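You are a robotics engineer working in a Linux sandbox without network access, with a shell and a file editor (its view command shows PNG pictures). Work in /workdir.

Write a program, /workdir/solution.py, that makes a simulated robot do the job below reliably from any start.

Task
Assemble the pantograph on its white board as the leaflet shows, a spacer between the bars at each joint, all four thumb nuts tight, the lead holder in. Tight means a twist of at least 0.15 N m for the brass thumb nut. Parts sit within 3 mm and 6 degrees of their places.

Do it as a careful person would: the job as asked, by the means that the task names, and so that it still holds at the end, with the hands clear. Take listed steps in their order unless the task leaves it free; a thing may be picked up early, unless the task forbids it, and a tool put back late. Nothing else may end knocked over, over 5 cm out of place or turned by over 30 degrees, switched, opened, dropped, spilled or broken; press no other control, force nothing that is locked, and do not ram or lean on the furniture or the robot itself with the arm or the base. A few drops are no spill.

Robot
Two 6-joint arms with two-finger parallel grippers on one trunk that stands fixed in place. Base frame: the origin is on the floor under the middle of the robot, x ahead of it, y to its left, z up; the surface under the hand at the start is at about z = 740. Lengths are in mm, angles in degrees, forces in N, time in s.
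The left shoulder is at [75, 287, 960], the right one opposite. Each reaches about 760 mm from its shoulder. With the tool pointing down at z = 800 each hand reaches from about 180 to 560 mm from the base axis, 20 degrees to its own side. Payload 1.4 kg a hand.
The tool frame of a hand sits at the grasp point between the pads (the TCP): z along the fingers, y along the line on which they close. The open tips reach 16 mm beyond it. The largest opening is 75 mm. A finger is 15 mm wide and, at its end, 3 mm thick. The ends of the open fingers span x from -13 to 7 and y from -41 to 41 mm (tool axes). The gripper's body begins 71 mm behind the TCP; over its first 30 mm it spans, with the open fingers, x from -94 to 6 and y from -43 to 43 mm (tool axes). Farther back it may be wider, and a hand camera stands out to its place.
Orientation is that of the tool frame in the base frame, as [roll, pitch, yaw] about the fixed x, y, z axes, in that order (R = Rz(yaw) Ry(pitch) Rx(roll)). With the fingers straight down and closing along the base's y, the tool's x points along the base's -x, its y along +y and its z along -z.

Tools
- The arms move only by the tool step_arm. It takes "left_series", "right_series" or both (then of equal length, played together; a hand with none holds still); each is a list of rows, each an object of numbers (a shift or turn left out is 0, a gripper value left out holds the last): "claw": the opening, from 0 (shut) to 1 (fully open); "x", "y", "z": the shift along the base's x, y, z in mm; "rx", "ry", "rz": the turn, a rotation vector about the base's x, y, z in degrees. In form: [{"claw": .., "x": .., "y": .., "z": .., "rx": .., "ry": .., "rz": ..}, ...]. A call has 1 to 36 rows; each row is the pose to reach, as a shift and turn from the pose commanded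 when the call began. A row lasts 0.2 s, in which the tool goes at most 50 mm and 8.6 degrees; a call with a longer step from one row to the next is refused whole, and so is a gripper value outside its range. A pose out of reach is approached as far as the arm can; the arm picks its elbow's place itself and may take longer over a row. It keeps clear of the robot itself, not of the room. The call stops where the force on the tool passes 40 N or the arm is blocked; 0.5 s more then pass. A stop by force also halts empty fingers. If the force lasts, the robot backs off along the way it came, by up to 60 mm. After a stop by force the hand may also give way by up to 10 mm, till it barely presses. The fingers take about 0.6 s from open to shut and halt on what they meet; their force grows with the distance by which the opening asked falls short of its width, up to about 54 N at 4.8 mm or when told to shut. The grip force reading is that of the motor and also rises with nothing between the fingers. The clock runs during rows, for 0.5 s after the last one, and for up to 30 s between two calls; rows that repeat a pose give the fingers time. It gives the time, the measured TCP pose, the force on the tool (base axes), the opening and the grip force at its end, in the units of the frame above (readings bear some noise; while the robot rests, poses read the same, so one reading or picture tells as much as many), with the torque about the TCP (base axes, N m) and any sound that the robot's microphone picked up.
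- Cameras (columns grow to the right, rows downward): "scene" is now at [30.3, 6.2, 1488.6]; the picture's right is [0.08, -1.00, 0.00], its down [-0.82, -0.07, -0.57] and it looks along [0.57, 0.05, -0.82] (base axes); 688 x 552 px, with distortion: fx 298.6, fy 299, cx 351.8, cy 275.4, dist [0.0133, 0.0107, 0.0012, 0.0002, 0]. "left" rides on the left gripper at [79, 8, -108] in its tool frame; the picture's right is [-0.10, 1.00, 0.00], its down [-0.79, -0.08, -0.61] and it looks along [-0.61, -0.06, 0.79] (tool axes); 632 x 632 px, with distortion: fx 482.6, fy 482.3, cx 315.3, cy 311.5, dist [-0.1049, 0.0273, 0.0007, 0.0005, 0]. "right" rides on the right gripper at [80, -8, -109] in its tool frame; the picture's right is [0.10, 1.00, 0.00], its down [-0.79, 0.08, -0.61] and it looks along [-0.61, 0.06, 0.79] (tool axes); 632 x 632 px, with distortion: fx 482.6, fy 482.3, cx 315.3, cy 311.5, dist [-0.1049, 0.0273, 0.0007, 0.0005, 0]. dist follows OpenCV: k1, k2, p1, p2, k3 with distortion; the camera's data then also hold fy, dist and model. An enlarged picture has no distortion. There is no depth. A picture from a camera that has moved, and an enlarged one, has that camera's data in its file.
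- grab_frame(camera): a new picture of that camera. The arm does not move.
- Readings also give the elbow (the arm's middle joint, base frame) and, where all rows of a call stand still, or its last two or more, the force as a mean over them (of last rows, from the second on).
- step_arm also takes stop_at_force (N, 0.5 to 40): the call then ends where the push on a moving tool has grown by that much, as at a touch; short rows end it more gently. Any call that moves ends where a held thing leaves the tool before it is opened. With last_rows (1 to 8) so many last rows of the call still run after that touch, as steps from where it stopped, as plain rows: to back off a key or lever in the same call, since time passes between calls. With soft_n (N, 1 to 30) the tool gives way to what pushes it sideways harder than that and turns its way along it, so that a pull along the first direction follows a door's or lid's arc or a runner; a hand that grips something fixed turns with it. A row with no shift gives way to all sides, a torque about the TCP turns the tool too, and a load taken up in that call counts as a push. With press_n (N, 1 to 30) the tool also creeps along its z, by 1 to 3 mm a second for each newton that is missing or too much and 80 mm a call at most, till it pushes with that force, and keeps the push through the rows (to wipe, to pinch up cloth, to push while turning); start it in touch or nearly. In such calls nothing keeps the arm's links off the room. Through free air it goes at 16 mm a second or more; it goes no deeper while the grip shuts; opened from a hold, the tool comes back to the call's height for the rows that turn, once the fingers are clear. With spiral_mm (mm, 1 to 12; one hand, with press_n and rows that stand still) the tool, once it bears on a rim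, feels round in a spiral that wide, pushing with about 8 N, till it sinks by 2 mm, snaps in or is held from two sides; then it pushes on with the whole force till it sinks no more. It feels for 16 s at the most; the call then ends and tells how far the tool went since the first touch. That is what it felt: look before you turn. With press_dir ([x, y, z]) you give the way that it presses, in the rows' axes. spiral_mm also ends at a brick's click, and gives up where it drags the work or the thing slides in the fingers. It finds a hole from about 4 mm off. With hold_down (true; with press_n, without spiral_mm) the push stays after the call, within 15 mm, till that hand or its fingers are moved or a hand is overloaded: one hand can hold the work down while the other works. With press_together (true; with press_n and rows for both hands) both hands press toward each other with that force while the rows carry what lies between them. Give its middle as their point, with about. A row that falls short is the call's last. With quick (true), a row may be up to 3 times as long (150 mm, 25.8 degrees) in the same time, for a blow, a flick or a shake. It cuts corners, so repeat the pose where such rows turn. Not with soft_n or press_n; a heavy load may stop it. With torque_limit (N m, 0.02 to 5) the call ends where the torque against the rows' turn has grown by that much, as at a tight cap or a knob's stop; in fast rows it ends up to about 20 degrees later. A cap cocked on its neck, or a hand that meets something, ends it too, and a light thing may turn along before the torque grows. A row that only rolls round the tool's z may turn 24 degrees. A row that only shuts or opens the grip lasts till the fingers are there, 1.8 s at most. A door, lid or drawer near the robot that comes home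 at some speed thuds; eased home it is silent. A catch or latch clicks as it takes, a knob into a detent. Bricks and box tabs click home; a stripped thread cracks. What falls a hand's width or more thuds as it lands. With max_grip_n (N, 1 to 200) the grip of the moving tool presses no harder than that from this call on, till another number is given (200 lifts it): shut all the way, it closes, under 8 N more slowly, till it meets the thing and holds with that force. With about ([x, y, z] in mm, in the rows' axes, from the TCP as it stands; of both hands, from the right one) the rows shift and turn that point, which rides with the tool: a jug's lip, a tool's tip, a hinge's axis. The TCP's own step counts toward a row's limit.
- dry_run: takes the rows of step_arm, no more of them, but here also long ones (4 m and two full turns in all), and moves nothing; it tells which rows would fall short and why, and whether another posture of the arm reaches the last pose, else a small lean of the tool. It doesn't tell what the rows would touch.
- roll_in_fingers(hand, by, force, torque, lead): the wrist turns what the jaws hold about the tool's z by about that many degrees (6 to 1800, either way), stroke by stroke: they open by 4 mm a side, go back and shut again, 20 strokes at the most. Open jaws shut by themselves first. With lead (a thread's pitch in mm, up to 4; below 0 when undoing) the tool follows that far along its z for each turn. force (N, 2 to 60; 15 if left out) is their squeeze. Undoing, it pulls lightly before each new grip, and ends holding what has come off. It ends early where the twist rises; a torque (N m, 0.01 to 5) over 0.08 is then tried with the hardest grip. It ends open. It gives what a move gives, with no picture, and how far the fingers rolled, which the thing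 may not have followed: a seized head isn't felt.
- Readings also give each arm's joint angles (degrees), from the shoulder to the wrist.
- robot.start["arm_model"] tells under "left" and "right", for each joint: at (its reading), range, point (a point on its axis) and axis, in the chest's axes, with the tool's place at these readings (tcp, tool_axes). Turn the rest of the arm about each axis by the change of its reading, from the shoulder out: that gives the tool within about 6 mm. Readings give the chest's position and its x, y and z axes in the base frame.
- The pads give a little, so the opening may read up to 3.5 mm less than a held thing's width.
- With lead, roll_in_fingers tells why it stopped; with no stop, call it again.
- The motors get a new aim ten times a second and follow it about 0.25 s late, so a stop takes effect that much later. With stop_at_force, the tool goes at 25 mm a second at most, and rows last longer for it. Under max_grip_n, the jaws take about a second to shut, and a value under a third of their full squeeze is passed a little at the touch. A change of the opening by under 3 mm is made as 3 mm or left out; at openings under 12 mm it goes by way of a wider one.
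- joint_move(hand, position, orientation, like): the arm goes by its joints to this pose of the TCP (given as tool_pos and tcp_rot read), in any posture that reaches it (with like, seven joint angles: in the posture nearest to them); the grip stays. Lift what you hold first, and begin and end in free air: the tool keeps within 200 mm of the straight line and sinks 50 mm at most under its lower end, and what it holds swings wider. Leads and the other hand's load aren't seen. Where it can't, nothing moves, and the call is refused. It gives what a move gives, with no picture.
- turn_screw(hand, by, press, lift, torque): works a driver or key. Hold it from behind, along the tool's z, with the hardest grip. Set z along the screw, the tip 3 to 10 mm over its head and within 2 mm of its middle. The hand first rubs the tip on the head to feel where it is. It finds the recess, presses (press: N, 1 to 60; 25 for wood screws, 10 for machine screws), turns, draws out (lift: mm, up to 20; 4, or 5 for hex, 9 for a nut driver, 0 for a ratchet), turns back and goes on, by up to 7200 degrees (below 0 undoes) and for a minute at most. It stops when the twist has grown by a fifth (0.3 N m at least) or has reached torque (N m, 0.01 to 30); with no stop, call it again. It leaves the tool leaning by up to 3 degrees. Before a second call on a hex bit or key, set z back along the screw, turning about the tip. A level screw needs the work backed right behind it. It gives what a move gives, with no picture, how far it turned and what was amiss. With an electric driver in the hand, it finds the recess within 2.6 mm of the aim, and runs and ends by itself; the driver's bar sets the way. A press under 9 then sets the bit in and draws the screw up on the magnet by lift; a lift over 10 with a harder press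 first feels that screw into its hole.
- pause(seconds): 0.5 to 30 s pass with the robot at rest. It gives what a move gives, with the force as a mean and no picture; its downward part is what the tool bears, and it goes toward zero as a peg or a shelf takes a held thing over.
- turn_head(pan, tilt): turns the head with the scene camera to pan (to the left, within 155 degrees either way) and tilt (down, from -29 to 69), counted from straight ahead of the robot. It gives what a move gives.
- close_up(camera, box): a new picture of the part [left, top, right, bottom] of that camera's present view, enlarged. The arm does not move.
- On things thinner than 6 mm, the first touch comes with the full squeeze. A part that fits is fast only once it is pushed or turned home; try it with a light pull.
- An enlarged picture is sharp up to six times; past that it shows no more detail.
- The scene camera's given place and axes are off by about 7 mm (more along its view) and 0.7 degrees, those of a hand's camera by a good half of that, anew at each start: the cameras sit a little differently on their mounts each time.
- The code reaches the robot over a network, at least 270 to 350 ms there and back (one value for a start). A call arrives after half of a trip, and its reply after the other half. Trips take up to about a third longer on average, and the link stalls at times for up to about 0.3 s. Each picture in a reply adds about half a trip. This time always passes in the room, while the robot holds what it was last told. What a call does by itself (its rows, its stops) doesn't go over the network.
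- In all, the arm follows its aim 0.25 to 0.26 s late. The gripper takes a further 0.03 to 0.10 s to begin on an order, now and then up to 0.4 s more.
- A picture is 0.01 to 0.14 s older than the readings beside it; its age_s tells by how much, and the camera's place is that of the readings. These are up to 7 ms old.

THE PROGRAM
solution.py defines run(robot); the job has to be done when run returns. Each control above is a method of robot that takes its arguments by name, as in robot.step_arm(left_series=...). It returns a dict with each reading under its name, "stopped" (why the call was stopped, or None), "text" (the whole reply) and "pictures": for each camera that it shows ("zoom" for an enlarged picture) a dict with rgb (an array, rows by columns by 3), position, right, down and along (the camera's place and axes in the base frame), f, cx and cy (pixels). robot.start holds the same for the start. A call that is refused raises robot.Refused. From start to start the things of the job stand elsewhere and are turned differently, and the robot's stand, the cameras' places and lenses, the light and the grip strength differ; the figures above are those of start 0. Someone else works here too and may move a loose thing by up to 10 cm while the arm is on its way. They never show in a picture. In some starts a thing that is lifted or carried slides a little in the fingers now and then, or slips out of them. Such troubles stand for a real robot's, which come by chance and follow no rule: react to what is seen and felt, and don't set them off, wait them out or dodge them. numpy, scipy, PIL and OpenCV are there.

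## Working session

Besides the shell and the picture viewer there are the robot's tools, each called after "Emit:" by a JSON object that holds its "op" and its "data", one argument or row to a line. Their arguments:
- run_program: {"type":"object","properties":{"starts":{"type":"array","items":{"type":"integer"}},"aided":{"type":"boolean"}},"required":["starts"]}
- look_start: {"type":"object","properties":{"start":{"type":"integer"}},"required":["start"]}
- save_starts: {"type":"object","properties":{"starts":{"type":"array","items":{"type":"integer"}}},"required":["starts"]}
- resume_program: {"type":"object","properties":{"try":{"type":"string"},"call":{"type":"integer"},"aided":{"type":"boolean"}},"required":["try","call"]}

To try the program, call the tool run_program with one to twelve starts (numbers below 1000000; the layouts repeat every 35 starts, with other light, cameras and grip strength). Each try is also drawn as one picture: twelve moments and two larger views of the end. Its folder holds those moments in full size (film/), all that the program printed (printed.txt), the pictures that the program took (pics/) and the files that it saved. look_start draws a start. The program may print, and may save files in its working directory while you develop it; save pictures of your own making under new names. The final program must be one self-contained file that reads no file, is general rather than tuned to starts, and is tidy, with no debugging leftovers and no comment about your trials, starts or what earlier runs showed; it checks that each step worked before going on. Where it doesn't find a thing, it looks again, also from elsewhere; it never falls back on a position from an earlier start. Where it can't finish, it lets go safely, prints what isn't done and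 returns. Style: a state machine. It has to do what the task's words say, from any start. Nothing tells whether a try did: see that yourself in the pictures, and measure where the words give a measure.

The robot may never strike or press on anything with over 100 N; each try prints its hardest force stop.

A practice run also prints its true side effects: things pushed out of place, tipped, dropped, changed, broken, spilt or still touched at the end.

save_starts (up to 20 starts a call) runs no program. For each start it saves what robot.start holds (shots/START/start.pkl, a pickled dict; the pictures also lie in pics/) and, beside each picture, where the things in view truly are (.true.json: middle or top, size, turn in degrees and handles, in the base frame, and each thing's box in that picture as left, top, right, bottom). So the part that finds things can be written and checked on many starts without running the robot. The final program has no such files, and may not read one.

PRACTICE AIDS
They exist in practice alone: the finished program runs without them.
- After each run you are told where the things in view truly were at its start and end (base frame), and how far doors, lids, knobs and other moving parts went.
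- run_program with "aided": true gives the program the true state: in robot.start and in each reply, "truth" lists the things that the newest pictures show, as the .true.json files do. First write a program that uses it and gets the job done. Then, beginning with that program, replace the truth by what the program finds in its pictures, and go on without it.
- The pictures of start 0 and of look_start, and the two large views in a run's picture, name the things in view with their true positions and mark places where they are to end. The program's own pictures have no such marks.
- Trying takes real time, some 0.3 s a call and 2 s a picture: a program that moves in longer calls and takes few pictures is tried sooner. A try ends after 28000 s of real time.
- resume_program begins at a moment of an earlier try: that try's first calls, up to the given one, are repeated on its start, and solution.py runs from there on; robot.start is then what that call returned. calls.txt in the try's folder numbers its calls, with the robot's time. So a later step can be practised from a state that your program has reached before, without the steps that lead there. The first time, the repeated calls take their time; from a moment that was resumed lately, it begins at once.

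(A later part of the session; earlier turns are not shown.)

```bash
cd /workdir/runs; ls; wc -l 021_start*/log.txt; grep -v "settle \|  seen\|  stroke" 021_start23/log.txt | cut -c1-210 | head -230
```

```text
003_start9
004_start9
005_start10
006_start10
007_start10
007_start3
008_start0
008_start1
008_start12
008_start13
008_start19
008_start25
008_start3
008_start32
008_start4
008_start5
008_start7
008_start9
009_start31
010_start31
011_start31
012_start31
013_start31
014_start31
015_start31
016_start31
017_start31
018_start31
019_start31
020_start31
021_start23
021_start31
   680 021_start23/log.txt
  1531 021_start31/log.txt
  2211 total
[0 0s] == SURVEY real 0 cpu 2
[5 8s] board 0.91 934 [ 1.  -1.1 -3.8  0.6 -0.3  0.2]
[8 8s] == CALIBRATE real 63 cpu 40
[13 59s] left mount [-1.6  1.6 -1.3 -0.  -0.3 -0.4] 0.8 300
[15 63s] left sight [-6.4  2.1  0.1 -3.7 -4.4  2.2] [0.1 0.1 0.1 0.  0.  0. ] 0.87 720
[17 68s] left sight [10.4 10.9 13.6 -5.9  0.  -1.1] [0.6 0.4 0.6 0.1 0.1 0. ] 0.43 653
[19 73s] left sight [ 17.6  -0.9 -30.3   0.6   0.7   2.7] [0.7 0.6 0.8 0.3 0.3 0.3] 0.39 447
[21 78s] left sight [ 1.6 -1.3  1.3  0.2 -0.2 -0. ] [0.2 0.1 0.2 0.  0.1 0. ] 0.95 705
[23 82s] left sight [-3.3  2.  -0.5  0.1 -0.2  0.2] [0.1 0.1 0.2 0.  0.  0. ] 0.89 566
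[25 87s] left sight [-2.8  3.5  0.2 -0.1  0.1  0. ] [0.1 0.1 0.1 0.  0.  0. ] 0.95 788
[27 91s] left sight [-0.2 -2.8  0.4  0.1  0.1 -0.2] [0.1 0.1 0.1 0.  0.1 0. ] 0.92 633
[29 98s] left sight [-0.7  1.2  0.3  0.  -0.   0. ] [0.1 0.1 0.1 0.  0.  0. ] 0.88 829
[29 98s] left error [-36.9   5.9  -1.6  -0.1  -1.    0.7  -0.7   1.2  -2.7  -4.2  -0.4   1.    0.    0.1   0.    0.1   0.3   0.    0.3   0.1   0.2   0.1  -0.   -0. ] {'scene': array([192.7, 189. , 173. ]), 'lef
[35 116s] right mount [ 2.  -3.1  3.   0.1 -0.1 -0.4] 0.79 300
[37 120s] right sight [ 2.9  8.7 -7.7 -1.9  1.5  3.1] [0.1 0.1 0.1 0.  0.  0. ] 0.85 669
[39 125s] right sight [ 1.3 -3.   0.9 -0.1  0.1 -0.2] [0.1 0.2 0.2 0.1 0.1 0. ] 0.93 605
[41 130s] right sight [ 0.1  2.3  0.9  0.1 -0.2  0.3] [0.2 0.2 0.1 0.1 0.1 0. ] 0.85 368
[43 135s] right sight [0.7 2.3 0.3 0.  0.  0.1] [0.1 0.1 0.1 0.  0.1 0. ] 0.87 741
[45 138s] right sight [-0.6  1.   0.7  0.1 -0.   0.3] [0.1 0.1 0.1 0.  0.  0. ] 0.89 672
[47 143s] right sight [ 0.4 -0.5  0.6 -0.1 -0.3 -0.3] [0.2 0.1 0.2 0.  0.1 0. ] 0.92 653
[49 147s] right sight [-0.7  1.5  0.7  0.2  0.1  0.2] [0.2 0.1 0.1 0.1 0.1 0.1] 0.77 513
[51 154s] right sight [ 0.3  0.6  0.2 -0.   0.   0.2] [0.1 0.1 0.1 0.  0.1 0. ] 0.87 669
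[51 154s] right error [14.7  8.9 -3.7  0.5 -1.3  0.5  0.5  0.8 -0.6  2.2  0.9 -2.3  0.   0.   0.1  0.3  0.5  0.   1.5  0.7 -0.5 -0.1 -0.1 -0.1] {'scene': array([192.7, 189. , 173. ]), 'left': array([155.1, 145.
[54 162s] board 0.9 934 [-1.5 -0.8 -0.   0.  -0.  -0. ]
[54 162s] == CHOOSE real 240 cpu 70
[54 162s] == FETCH real 241 cpu 70
[54 162s] FETCH green pencil socket in the pencil pocket right cost 0.41 at [ 582.3 -403.4  763. ] lean 0.5 width 20
[56 176s] loose green pencil socket [-1.2  1.9 -2.5  0.7  0.2  1. ] 0.91 424 truth [573.0, -418.0, 769.0] tilt 0 yaw 68.0 d [-0.6  1.8 -2. ] mytilt 0.3
[59 181s]    settled [-0.4  0.1 -0.6 -0.2  0.2 -0.2] lag [-0.5 -0.3  0.5 -0.3  0.2 -0.3]
[60 183s] gripped 19.4 [ 0.9  0.2 -0.   0.1 -0.   0.2]
[62 184s] load green pencil socket [-1.4 -0.2  0.3  0.8  0.5  0.9] 0.77 347 truth [572.0, -417.0, 828.0] tilt 0 yaw 68.0 d [-0.8  0.4 -3.1] mytilt 1.1
[62 184s] == INSERT real 259 cpu 72
[62 184s] INSERT green pencil socket in the pencil pocket lean 0.93
[64 193s] board [-0.2  0.5  0.3 -0.1 -0.1  0.2] 0.79 316
[65 193s] load green pencil socket [-0.3  0.   0.4 -0.3  0.2 -1. ] 0.76 347 truth [455.0, -129.0, 825.0] tilt 1 yaw -87.0 d [-0.7  0.6 -0.7] mytilt 0.5
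[67 197s] board [ 0.2 -0.5 -0.7 -0.1  0.1 -0.1] 0.92 219
[68 197s] load green pencil socket [ 1.4 -0.2 -1.8  0.2 -1.   0.1] 0.89 351 truth [456.0, -129.0, 787.0] tilt 0 yaw -88.0 d [-0.1 -0.2  0.1] mytilt 0.8
[70 201s]    settled [-0.1  0.  -0.2  0.1 -0.1  0.1] lag [ 0.3  0.2 -0.7  0.1 -0.3  0.3]
[71 204s]   step (0, 0) 0.0 over 0.42 off [-0.2 -1.   0.4 -0.  -0.1 -0. ] F[-0.6, -0.2, 5.2] T[0.08, 0.02, 0.02] gap 19.4
[74 208s] == CHECK real 303 cpu 74
[75 208s] mounted green pencil socket [-0.1  0.5  1.9  1.2 -0.3  0.1] 0.78 424 truth [454.0, -129.0, 770.0] tilt 0 yaw -88.0 d [ 0.1 -0.8  2.4] mytilt 1.3
[75 208s] == CHOOSE real 305 cpu 74
[75 208s] == FETCH real 306 cpu 75
[75 208s] FETCH red tracer pivot in the tracer pocket right cost 0.71 at [ 626.2 -296.7  758. ] lean 28.32 width 6
[77 215s] loose red tracer pivot [ 0.7 -1.6 -3.8  0.6  0.3 -1.4] 0.82 449 truth [619.0, -312.0, 772.0] tilt 0 yaw 98.0 d [ 0.5 -2.3 -3.3] mytilt 0.3
[80 220s]    settled [-0.3  0.3 -0.1  0.1  0.1  0.2] lag [-0.4  0.8  1.1 -0.1  0.2  0.4]
[81 222s] gripped 4.2 [-0.3  0.6 -0.4  0.1  0.1 -0.2]
[83 224s] load red tracer pivot [ 0.  -0.2 -1.  -0.7  0.1 -0.6] 0.8 294 truth [619.0, -313.0, 830.0] tilt 0 yaw 98.0 d [-0.5 -2.2 -1.6] mytilt 0.8
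[83 224s] == INSERT real 327 cpu 76
[83 224s] INSERT red tracer pivot in the tracer pocket lean 28.13
[85 229s] board [-1.   1.2  0.1 -0.  -0.1  0.1] 0.86 782
[86 229s] load red tracer pivot [-1.4  0.3  2.   1.4  2.5  0.3] 0.84 293 truth [451.0, -10.0, 828.0] tilt 1 yaw -179.0 d [ 1.7  3.1 -2. ] mytilt 3.2
[88 233s] board [ 1.5 -1.6 -0.5 -0.1  0.  -0.3] 0.86 683
[89 233s] load red tracer pivot [-0.5 -0.3  0.5 -0.4  1.   1.1] 0.84 293 truth [448.0, -10.0, 791.0] tilt 3 yaw -177.0 d [ 1.9  3.2 -2.8] mytilt 1.4
[95 242s]    settled [ 0.2 -0.   0.6 -0.1 -0.1  0.1] lag [ 0.1  0.1 -0.  -0.  -0.2 -0. ]
[96 245s]   step (0, 0) 0.0 over 2.99 off [ 0.3 -0.5  3.  -0.2  0.1 -0.1] F[-3.5, -2.8, 9.4] T[-0.19, 0.18, -0.02] gap 4.2
[98 246s] board [-0.5  1.7  0.1 -0.1 -0.   0.2] 0.83 687
[99 246s] load red tracer pivot [ 0.7  0.  -1.1  0.3  0.3  0.2] 0.72 294 truth [448.0, -12.0, 784.0] tilt 3 yaw -177.0 d [ 2.   2.3 -1.6] mytilt 0.8
[102 252s]    settled [-0.2  0.3 -0.3  0.1  0.2  0.1] lag [-0.2 -0.5 -0.8 -0.2  0.2 -0.2]
[103 254s]   step (0, 0) 0.0 over 0.26 off [0.  1.1 0.3 0.1 0.2 0.1] F[-1.7, -0.8, 3.3] T[-0.04, 0.05, -0.03] gap 4.2
[106 258s] == CHECK real 389 cpu 80
[107 258s] mounted red tracer pivot [ 1.3  2.9 -0.8  1.6 -1.2  0.6] 0.64 448 truth [450.0, -8.0, 773.0] tilt 0 yaw -178.0 d [ 0.8  2.4 -0.3] mytilt 2.0
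[107 258s] == CHOOSE real 390 cpu 80
[107 258s] == FETCH real 391 cpu 81
[107 258s] FETCH black pivot in the top pocket right cost 1.56 at [ 494.2 -173.8  758. ] lean 40.14 width 6
[109 263s] loose black pivot [ 3.6  0.3 -2.1 -0.1 -0.   1.9] 0.72 448 truth [489.0, -187.0, 772.0] tilt 0 yaw -1.0 d [ 3.4 -1.4 -1.6] mytilt 0.2
[111 267s]    settled [-0.4  0.2 -0.1  0.1 -0.4 -0.1] lag [-0.5  0.2 -0.1  0.1 -0.4 -0.1]
[112 269s] gripped 4.2 [-0.3  0.6  0.  -0.   0.  -0.1]
[114 270s] load black pivot [ 0.  -0.8  0.5 -1.9  0.5  0.1] 0.7 316 truth [490.0, -188.0, 827.0] tilt 1 yaw -2.0 d [ 2.4 -0.1 -1. ] mytilt 1.7
[114 270s] == INSERT real 409 cpu 83
[114 270s] INSERT black pivot in the top pocket lean 40.57
[116 274s] board [-0.4 -1.1 -0.9  0.1 -0.   0.1] 0.99 828
[117 274s] load black pivot [ 1.2  0.5 -1.2  0.6 -1.6 -1.3] 0.69 327 truth [629.0, 0.0, 830.0] tilt 1 yaw 1.0 d [ 0.3  0.2 -0.6] mytilt 1.9
[119 278s] board [ 1.  -1.5 -0.9  0.1  0.2 -0.2] 0.98 684
[120 278s] load black pivot [ 0.2  0.  -0.8  0.1 -0.9 -0.3] 0.73 324 truth [630.0, -1.0, 789.0] tilt 1 yaw 1.0 d [-1.  -0.6 -1.2] mytilt 1.2
[123 285s]    settled [-0.2  0.  -0.3  0.3  0.1 -0.2] lag [ 1.1 -0.4  0.9  0.1 -0.2 -0. ]
[124 287s]   step (0, 0) 0.0 over -0.59 off [ 0.1  1.3 -0.6  0.5 -0.2 -0.2] F[-0.4, 0.2, 3.2] T[0.0, -0.04, 0.03] gap 4.2
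[127 291s] == CHECK real 447 cpu 85
[128 291s] mounted black pivot [ 0.6  1.2 -1.  -0.3  1.   1.4] 0.63 447 truth [630.0, -2.0, 773.0] tilt 0 yaw 2.0 d [ 0.9  1.8 -0.5] mytilt 1.1
[128 291s] == CHOOSE real 448 cpu 85
[128 291s] == FETCH real 449 cpu 86
[128 291s] FETCH black pivot in the left pocket right cost 1.44 at [ 696.7 -386.1  758.1] lean 40.27 width 6
[130 297s] loose black pivot [-0.1 -0.7 -2.6  0.2  0.4  2. ] 0.73 446 truth [688.0, -403.0, 772.0] tilt 0 yaw -35.0 d [-1.4  0.1 -2. ] mytilt 0.4
[132 301s]    settled [ 0.7 -0.8  1.1  0.  -0.1 -0. ] lag [ 0.7 -0.8  1.1  0.  -0.1 -0. ]
[133 302s] gripped 4.2 [ 0.7 -0.7  1.1  0.  -0.1 -0. ]
[135 304s] load black pivot [-0.4 -0.1  2.5  1.4  1.3  1.1] 0.81 335 truth [688.0, -405.0, 829.0] tilt 0 yaw -35.0 d [ 0.2  1.7 -3. ] mytilt 1.3
[135 304s] == INSERT real 466 cpu 87
[135 304s] INSERT black pivot in the left pocket lean 41.29
[137 311s] board [-0.8  0.1  0.2 -0.1 -0.  -0.1] 0.86 605
[138 311s] load black pivot [ 0.4 -0.1  0.5  1.  -2.9  1.7] 0.72 336 truth [537.0, 53.0, 829.0] tilt 1 yaw 2.0 d [ 2.1  1.8 -1.9] mytilt 2.7
[140 315s] board [-0.3  0.6 -0.4 -0.1  0.1  0.1] 0.91 927
[141 315s] load black pivot [ 0.4 -0.1 -0.6 -0.8 -0.3 -0.8] 0.75 337 truth [536.0, 53.0, 791.0] tilt 2 yaw 3.0 d [ 1.6  1.3 -2.5] mytilt 0.1
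[144 321s]    settled [-0.2  0.4 -0.5 -0.2  0.3  0. ] lag [-0.8  0.1  0.1 -0.   0.1  0.1]
[145 323s]   step (0, 0) 0.0 over 1.09 off [ 2.1  1.7  1.1  0.2 -0.1  0. ] F[-3.4, -1.3, 3.3] T[-0.03, 0.03, 0.01] gap 4.2
[148 327s] == CHECK real 504 cpu 90
[149 327s] mounted black pivot [ 2.5  2.  -1.9 -1.6  2.  -1.8] 0.66 446 truth [538.0, 56.0, 773.0] tilt 0 yaw 2.0 d [ 3.1  3.  -1.4] mytilt 2.6
[151 329s] board [ 0.3 -0.3  0.1 -0.1 -0.  -0.1] 0.88 711
[152 329s] mounted black pivot [ 1.3  0.9 -1.8 -0.8  0.9 -0.2] 0.65 419 truth [538.0, 56.0, 773.0] tilt 0 yaw 2.0 d [ 1.5  1.5 -1.3] mytilt 1.2
[152 329s] == CHOOSE real 512 cpu 91
[152 329s] == FETCH real 512 cpu 91
[152 329s] FETCH black pivot in the right pocket right cost 1.51 at [ 701.7 -169.   758.1] lean 40.37 width 6
[154 335s] loose black pivot [ 1.5  0.6 -2.9 -0.1 -0.1 -1.4] 0.69 448 truth [697.0, -186.0, 772.0] tilt 0 yaw 160.0 d [ 1.5  1.1 -2.4] mytilt 0.5
[156 339s]    settled [-0.3 -0.   0.7  0.2 -0.1 -0.1] lag [-0.4 -0.   0.7  0.2 -0.1 -0. ]
[157 340s] gripped 4.2 [-0.2 -0.3  0.8  0.2 -0.1 -0.1]
[159 342s] load black pivot [-0.9  0.1  0.4  0.   3.3 -1.5] 0.77 319 truth [697.0, -188.0, 830.0] tilt 1 yaw 159.0 d [ 2.8  1.5 -1.3] mytilt 2.6
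[159 342s] == INSERT real 528 cpu 92
[159 342s] INSERT black pivot in the right pocket lean 43.28
[161 346s] board [ 0.1  2.7  0.3  0.1 -0.   0.2] 0.89 496
[162 346s] load black pivot [ 0.9 -0.7 -0.2 -2.1 -4.3  0.7] 0.74 319 truth [539.0, -72.0, 827.0] tilt 3 yaw -180.0 d [ 2.1  1.2 -0.6] mytilt 4.4
[164 349s] board [-0.1 -0.  -0.6 -0.1  0.  -0.2] 0.94 736
[165 349s] load black pivot [ 0.2  0.4 -0.   2.  -0.8  0.9] 0.76 320 truth [540.0, -66.0, 789.0] tilt 1 yaw 180.0 d [ 1.   0.3 -1.5] mytilt 1.2
[169 356s]    settled [-0.1  0.1 -0.4  0.   0.   0.1] lag [-0.9 -0.3 -1.   0.1  0.  -0.1]
[170 358s]   step (0, 0) 0.0 over -0.98 off [ 1.9  0.8 -1.   0.1 -0.3  0.1] F[1.2, 0.2, 0.5] T[-0.01, 0.06, -0.02] gap 4.2
[173 362s] == CHECK real 560 cpu 94
[174 362s] mounted black pivot [ 2.1  0.7 -2.5 -1.5  2.2 -1.8] 0.65 448 truth [542.0, -66.0, 773.0] tilt 0 yaw -178.0 d [ 3.1  1.7 -2. ] mytilt 2.7
[176 364s] board [-0.  -2.4  0.1  0.1 -0.1 -0.1] 0.78 774
[177 364s] mounted black pivot [ 1.3  0.9 -1.6 -0.6  1.   0.1] 0.73 378 truth [542.0, -66.0, 773.0] tilt 0 yaw -178.0 d [ 1.8  1.5 -1.1] mytilt 1.2
[177 364s] == CHOOSE real 567 cpu 94
[177 364s] == FETCH real 568 cpu 95
[177 364s] FETCH long brown bar from anchor to top left cost 0.45 at [550.2 289.4 765.6] lean 20.07 width 22
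[180 377s] loose long brown bar [-2.1  2.3 -0.6 -0.   0.3 -0. ] 0.99 435 truth [553.0, 275.0, 764.0] tilt 0 yaw 0.0 d [-1.6  2.7 -1. ] mytilt 0.3
[182 382s]    settled [ 0.1  0.9  0.7  0.  -0.2  0.3] lag [ 0.2  0.9  0.6  0.1 -0.2  0.3]
[183 383s] gripped 20.9 [ 0.   0.8  0.7  0.1 -0.2 -0.1]
[185 384s] load long brown bar [ 0.   0.   1.2  0.6  0.1 -0.2] 0.98 522 truth [553.0, 275.0, 807.0] tilt 0 yaw 0.0 d [-1.6  3.7 -0.4] mytilt 0.5
[185 384s] == INSERT real 589 cpu 96
[185 384s] INSERT long brown bar from anchor to top lean 20.13
[187 389s] board [-2.   0.2 -0.9 -0.   0.1 -0.2] 0.88 429
[187 389s] load long brown bar [-0.  -0.   0.2 -1.1 -0.   0.4] 0.97 518 truth [540.0, 57.0, 815.0] tilt 0 yaw -32.0 d [ 0.5 -0.6 -0.8] mytilt 1.2
[194 400s]    settled [-0.5  0.  -0.7 -0.  -0.1 -0.1] lag [-1.  -0.2 -1.1  0.   0.2  0. ]
[196 402s] load long brown bar [ 0.1  0.1 -0.1  0.2  0.1 -0. ] 0.98 521 truth [537.0, 56.0, 796.0] tilt 1 yaw -32.0 d [ 0.3  0.5 -1.1] mytilt 0.2
[196 402s]   step (0, 0) 22.5 over 2.7 off [-0.6  0.3 24.8 -0.2 -0.1 -0.2] F[0.3, 0.9, 0.1] T[-0.02, 0.0, 0.01] gap 20.9
[198 404s] board [ 0.5  0.4 -0.3  0.   0.   0.1] 0.88 481
[198 404s] load long brown bar [ 0.  -0.  -0.  -0.1 -0.   0. ] 0.97 518 truth [536.0, 57.0, 801.0] tilt 1 yaw -32.0 d [ 0.4 -0.8 -0.9] mytilt 0.1
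[202 411s]    settled [ 0.  -0.1  1.1  0.2  0.1  0.2] lag [-0.4 -0.7  1.1  0.1  0.1  0.2]
[204 413s] load long brown bar [-0.   0.   0.   0.1  0.  -0. ] 0.99 521 truth [538.0, 57.0, 795.0] tilt 1 yaw -32.0 d [-0.1  0.6 -0.9] mytilt 0.4
[204 413s]   step (0, 0) 22.5 over 1.61 off [ 0.   1.4 23.5  0.2  0.3  0.2] F[-1.1, 0.4, -0.9] T[0.0, 0.01, 0.01] gap 20.9
[206 417s] load long brown bar [ 0.  -0.  -0.1 -0.   0.   0. ] 0.94 521 truth [538.0, 57.0, 788.0] tilt 1 yaw -32.0 d [ 0.1  0.9 -1.4] mytilt 0.4
[206 417s]   step (0, 0) 16.0 over 0.74 off [ 0.2  1.7 15.9  0.3  0.3  0.2] F[-1.9, 0.9, -0.7] T[0.01, 0.01, 0.01] gap 20.9
[208 420s] load long brown bar [-0.   0.   0.   0.4 -0.  -0.1] 0.93 521 truth [538.0, 57.0, 782.0] tilt 1 yaw -32.0 d [-0.2  0.1 -0.8] mytilt 0.4
[208 420s]   step (0, 0) 9.5 over 1.51 off [-0.1  0.9 10.5 -0.2  0.4  0.2] F[-0.3, 0.3, 0.5] T[-0.01, 0.03, -0.02] gap 20.9
[210 424s] load long brown bar [ 0.1 -0.  -0.2 -0.5  0.   0.2] 0.91 521 truth [538.0, 57.0, 775.0] tilt 1 yaw -32.0 d [ 0.2  0.  -1. ] mytilt 0.4
[210 424s]   step (0, 0) 3.0 over 0.9 off [0.3 0.9 3.3 0.3 0.2 0.2] F[-2.1, 0.6, 0.0] T[0.05, 0.03, 0.03] gap 20.9
[212 428s] load long brown bar [-0.   0.   0.   0.3  0.  -0.1] 0.88 521 truth [538.0, 57.0, 771.0] tilt 1 yaw -32.0 d [ 0.4 -0.1 -1.8] mytilt 0.2
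[212 428s]   step (0, 0) 0.0 over -1.18 off [ 0.5  0.7 -1.5  0.   0.2  0.2] F[-0.9, -0.4, 2.3] T[0.02, 0.09, 0.0] gap 20.9
[215 433s] == CHECK real 671 cpu 105
[216 433s] mounted long brown bar [ 0.4  0.1 -0.5  0.9  0.1  0.1] 0.93 414 truth [539.0, 57.0, 771.0] tilt 0 yaw -32.0 d [-0.8 -0.9 -0.5] mytilt 0.9
[216 433s] == CHOOSE real 673 cpu 106
[216 433s] == FETCH real 673 cpu 106
[216 433s] FETCH short pale bar from tracer to right left cost 0.52 at [548.8 349.2 766.1] lean 19.98 width 22
[218 438s] loose short pale bar [-2.2  4.2 -1.  -0.   0.1  0.1] 1.0 451 truth [553.0, 335.0, 764.0] tilt 0 yaw 0.0 d [-1.2  3.8 -1. ] mytilt 0.2
[221 443s]    settled [-0.7 -0.6  0.1 -0.1  0.1  0.2] lag [-1.3 -0.9  1.2 -0.1  0.   0.3]
[222 444s] gripped 20.9 [ 0.6 -0.5  0.2  0.1  0.  -0.1]
[224 446s] load short pale bar [-1.2  0.1  1.4  0.  -0.1 -0.4] 0.93 324 truth [553.0, 336.0, 808.0] tilt 0 yaw 0.0 d [-0.2  4.4 -1. ] mytilt 0.3
[224 446s] == INSERT real 688 cpu 107
[224 446s] INSERT short pale bar from tracer to right lean 19.93
[226 451s] board [ 0.1 -0.6 -0.3  0.1  0.1  0.1] 0.87 1154
[226 451s] load short pale bar [-0.2 -0.1  0.4  0.1 -0.   0.1] 0.94 324 truth [495.0, -35.0, 815.0] tilt 0 yaw -32.0 d [ 0.5 -1.4 -0.9] mytilt 0.1
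[228 455s]    settled [ 0.1  0.1 -0.6  0.3  0.1  0.1] lag [-0.2 -0.3  0.1  0.2  0.2 -0.1]
[230 457s] load short pale bar [ 0.2  0.1 -0.4  0.2  0.2 -0. ] 0.97 324 truth [496.0, -35.0, 795.0] tilt 0 yaw -32.0 d [-0.2 -1.9 -1. ] mytilt 0.5
[230 457s]   step (0, 0) 22.5 over 1.21 off [-0.4 -0.  23.4  0.1  0.3 -0. ] F[-0.9, 0.4, 0.4] T[0.03, 0.04, -0.01] gap 20.9
[232 460s] load short pale bar [ 0.1  0.  -0.1 -0.2  0.   0.1] 0.94 325 truth [496.0, -35.0, 789.0] tilt 1 yaw -32.0 d [-0.5 -1.2 -1.7] mytilt 0.6
[232 460s]   step (0, 0) 16.0 over 1.12 off [-0.6  0.6 16.7  0.4  0.2  0. ] F[-1.2, 1.1, 0.7] T[-0.02, -0.02, -0.03] gap 20.9
[234 463s] load short pale bar [ 0.1 -0.  -0.  -0.1  0.   0.1] 0.94 325 truth [496.0, -35.0, 781.0] tilt 1 yaw -32.0 d [-0.7 -0.7 -1.1] mytilt 0.7
[234 463s]   step (0, 0) 9.5 over 0.2 off [-0.8  1.1  9.3  0.5  0.1  0.1] F[1.5, 0.1, -0.1] T[-0.03, 0.04, 0.03] gap 20.9
[236 466s] load short pale bar [ 0.   0.  -0.1 -0.1  0.1  0. ] 0.93 325 truth [496.0, -35.0, 775.0] tilt 1 yaw -32.0 d [-0.6 -1.4 -1.1] mytilt 0.8
[236 466s]   step (0, 0) 3.0 over 0.75 off [-0.8  0.5  3.3  0.6  0.2  0. ] F[3.1, -2.2, -0.3] T[0.03, 0.02, -0.01] gap 20.9
[238 470s] load short pale bar [-0.  -0.   0.   0.1 -0.   0. ] 0.91 325 truth [497.0, -36.0, 771.0] tilt 0 yaw -32.0 d [ 0.3 -0.7 -1.3] mytilt 0.4
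[238 470s]   step (0, 0) 0.0 over -0.81 off [ 1.2  0.2 -0.9  0.3 -0.1  0.1] F[3.8, -2.4, 2.3] T[-0.14, -0.19, 0.02] gap 20.9
[241 475s] == CHECK real 746 cpu 111
[242 475s] mounted short pale bar [ 1.1  1.1 -1.1  0.2  0.1 -0. ] 0.99 408 truth [497.0, -36.0, 771.0] tilt 0 yaw -32.0 d [ 0.6 -0.5 -1.1] mytilt 0.3
[242 475s] == CHOOSE real 748 cpu 112
[242 475s] == FETCH real 749 cpu 112
[242 475s] FETCH spacer on the top joint right cost 2.0 at [ 533.9 -211.2  760. ] lean 40.02 width 20
[245 488s] loose spacer [-0.3  0.8 -0.5  0.3  0.2  7.5] 0.95 237 truth [528.0, -225.0, 759.0] tilt 0 yaw -90.0 d [ 1.8  0.9 -0.5] mytilt 0.2
[247 492s]    settled [ 1.1  0.   0.  -0.1 -0.1 -0. ] lag [ 1.1  0.   0.1 -0.1 -0.1 -0. ]
[248 494s] gripped 18.2 [ 1.2  0.   0.2 -0.1 -0.1 -0. ]
[250 495s] load spacer [ 0.8 -0.2  0.6 -0.5 -0.  -0.1] 0.91 188 truth [527.0, -225.0, 805.0] tilt 0 yaw -90.0 d [ 2.5 -0.1 -0.1] mytilt 0.5
[250 495s] == INSERT real 768 cpu 113
[250 495s] INSERT spacer on the top joint lean 40.0
[252 499s] board [ 0.9  0.6 -0.9 -0.1  0.3  0. ] 0.97 1062
[253 499s] load spacer [ 0.2 -0.  -0.3 -0.3 -0.  -0.5] 0.94 190 truth [630.0, -1.0, 816.0] tilt 0 yaw -114.0 d [-1.  -0.1 -0.4] mytilt 0.2
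[253 499s] bearer [-0.2  0.2 -0.  -0.  -0.  -0. ] 0.81 52
[258 508s]    settled [-0.1 -0.2  1.  -0.2  0.1  0.1] lag [ 0.6 -0.   0.8 -0.3  0.   0.1]
[259 510s]   step (0, 0) 16.5 over 1.19 off [-1.1 -1.1 17.7 -0.2  0.2  0.1] F[0.7, 1.1, 0.4] T[-0.02, -0.01, 0.0] gap 18.2
[260 512s]   step (0, 0) 10.0 over 1.5 off [-1.  -1.  11.5 -0.2  0.3  0.1] F[-2.7, -0.4, 0.2] T[-0.03, 0.0, -0.02] gap 18.2
[261 514s]   step (0, 0) 7.0 over -2.4 off [-0.7 -0.7  4.6 -0.2  0.3  0.1] F[-3.1, -2.0, 0.0] T[-0.04, -0.02, 0.0] gap 18.2
[264 518s] == CHECK real 800 cpu 114
[265 518s] mounted spacer [-0.1 -1.1  0.7 -0.1  0.1 -0.1] 0.91 210 truth [630.0, -2.0, 776.0] tilt 0 yaw -116.0 d [-0.1 -0.7  0.7] mytilt 0.1
[265 518s] == CHOOSE real 801 cpu 115
[265 518s] == FETCH real 802 cpu 115
[265 518s] FETCH spacer on the left joint right cost 1.41 at [ 535.8 -321.3  760. ] lean 28.01 width 20
[267 523s] loose spacer [-0.7 -0.2 -0.4  0.3  0.1  3.3] 1.0 236 truth [528.0, -335.0, 759.0] tilt 0 yaw -90.0 d [ 0.5 -0.8 -0.4] mytilt 0.3
[269 528s]    settled [-0.2 -0.7  0.9 -0.2  0.  -0.4] lag [-0.2 -0.7  0.9 -0.2  0.  -0.4]
[270 529s] gripped 18.2 [ 0.1 -1.2  0.9  0.1 -0.1 -0.1]
[272 530s] load spacer [ 0.2 -0.3  0.9 -0.9  0.7  0.5] 0.78 175 truth [528.0, -335.0, 806.0] tilt 1 yaw -85.0 d [ 1. -0. -1.] mytilt 1.7
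[272 530s] == INSERT real 817 cpu 116
[272 530s] INSERT spacer on the left joint lean 28.76
[274 536s] board [ 0.2  0.  -0.2 -0.1 -0.1 -0.1] 0.89 1401
[275 536s] load spacer [-0.2  0.   0.4 -0.1 -0.1  0.1] 0.75 173 truth [539.0, 58.0, 814.0] tilt 0 yaw -85.0 d [-0.1 -0.2 -0.2] mytilt 0.2
[275 536s] bearer [-0.1  0.4 -0.1 -0.  -0.  -0. ] 0.96 68
[281 545s]    settled [-0.4  0.2  1.  -0.2 -0.  -0. ] lag [ 0.8 -0.6  2.4 -0.  -0.1 -0.1]
[282 547s]   step (0, 0) 16.5 over -0.77 off [-1.4  0.3 15.7 -0.3  0.1 -0. ] F[-2.7, -1.9, -0.1] T[0.05, 0.02, 0.04] gap 18.2
[283 549s]   step (0, 0) 10.0 over -1.64 off [-1.1 -0.6  8.4 -0.4  0.2 -0.1] F[0.6, 0.6, 0.0] T[-0.03, 0.02, 0.01] gap 18.2
[284 551s]   step (0, 0) 7.0 over -3.65 off [-0.5 -0.3  3.3 -0.3  0.1 -0.1] F[-0.5, -0.5, 0.3] T[0.05, 0.02, -0.02] gap 18.2
[287 555s] == CHECK real 852 cpu 117
[288 555s] mounted spacer [-0.9  0.6  0.8 -0.4 -0.  -0.1] 0.91 207 truth [538.0, 57.0, 776.0] tilt 0 yaw -82.0 d [-1.  -0.2  0.8] mytilt 0.4
[288 555s] == CHOOSE real 854 cpu 117
[288 555s] == FETCH real 854 cpu 118
[288 555s] FETCH spacer on the right joint right cost 0.87 at [ 534.8 -266.3  760. ] lean 20.05 width 20
[290 560s] loose spacer [-0.9  0.   0.1  0.2  0.2 -4.7] 1.0 236 truth [528.0, -280.0, 759.0] tilt 0 yaw -90.0 d [ 0.6 -0.5  0.1] mytilt 0.2
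[293 566s]    settled [0.2 0.  0.3 0.1 0.1 0.2] lag [ 1.2 -0.1  1.5  0.2  0.1  0.3]
[294 567s] gripped 18.2 [ 0.2 -0.1  0.1  0.2  0.1  0.1]
[296 569s] load spacer [-0.2 -0.2  1.9  0.2 -0.3 -0.1] 0.75 168 truth [528.0, -281.0, 805.0] tilt 0 yaw -89.0 d [ 0.8  0.8 -0.5] mytilt 0.1
[296 569s] == INSERT real 870 cpu 119
[296 569s] INSERT spacer on the right joint lean 19.75
[298 572s] board [ 0.  -0.5 -0.1 -0.1  0.3  0.1] 0.74 1237
[299 572s] load spacer [ 0.1 -0.  -0.2 -0.1  0.3  0. ] 0.65 169 truth [543.0, -65.0, 816.0] tilt 0 yaw -81.0 d [-0.4 -0.4 -0.7] mytilt 0.2
[299 572s] bearer [ 0.7  0.3  0.  -0.   0.  -0. ] 0.68 88
[301 577s]    settled [-0.1  0.4 -0.4 -0.2 -0.1  0.1] lag [-0.2  0.2  1.1 -0.  -0.2  0. ]
[302 579s]   step (0, 0) 16.5 over -0.51 off [ 0.2 -0.2 16.  -0.1  0.  -0. ] F[-0.5, -0.2, 0.3] T[-0.01, 0.04, 0.01] gap 18.2
[303 581s]   step (0, 0) 10.0 over 0.31 off [ 0.3 -0.1 10.3 -0.1  0.1 -0. ] F[0.0, 0.0, 0.8] T[-0.01, -0.01, -0.02] gap 18.2
[304 583s]   step (0, 0) 7.0 over -3.78 off [-0.4 -0.5  3.2 -0.1  0.1 -0. ] F[2.1, 0.8, 0.8] T[-0.03, 0.01, 0.03] gap 18.2
[307 587s] == CHECK real 903 cpu 120
[308 587s] mounted spacer [ 0.1 -0.3  0.4 -0.1 -0.  -0.6] 0.94 211 truth [543.0, -66.0, 776.0] tilt 0 yaw -80.0 d [-0.7 -0.1  0.4] mytilt 0.1
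[308 587s] == CHOOSE real 905 cpu 120
[308 587s] == FETCH real 906 cpu 121
[308 587s] FETCH spacer on the tracer joint right cost 0.63 at [ 536.8 -376.3  760. ] lean 10.1 width 20
[310 593s] loose spacer [-1.8  1.  -0.9  0.3  0.2 -0.1] 1.0 235 truth [528.0, -390.0, 759.0] tilt 0 yaw -90.0 d [-0.4  0.9 -0.9] mytilt 0.3
[313 598s]    settled [ 0.2 -0.6 -0.3  0.   0.1 -0.1] lag [ 0.2 -1.1  1.1 -0.2 -0.  -0.2]
[314 599s] gripped 18.2 [ 0.7  0.4 -0.5 -0.1  0.1 -0. ]
```

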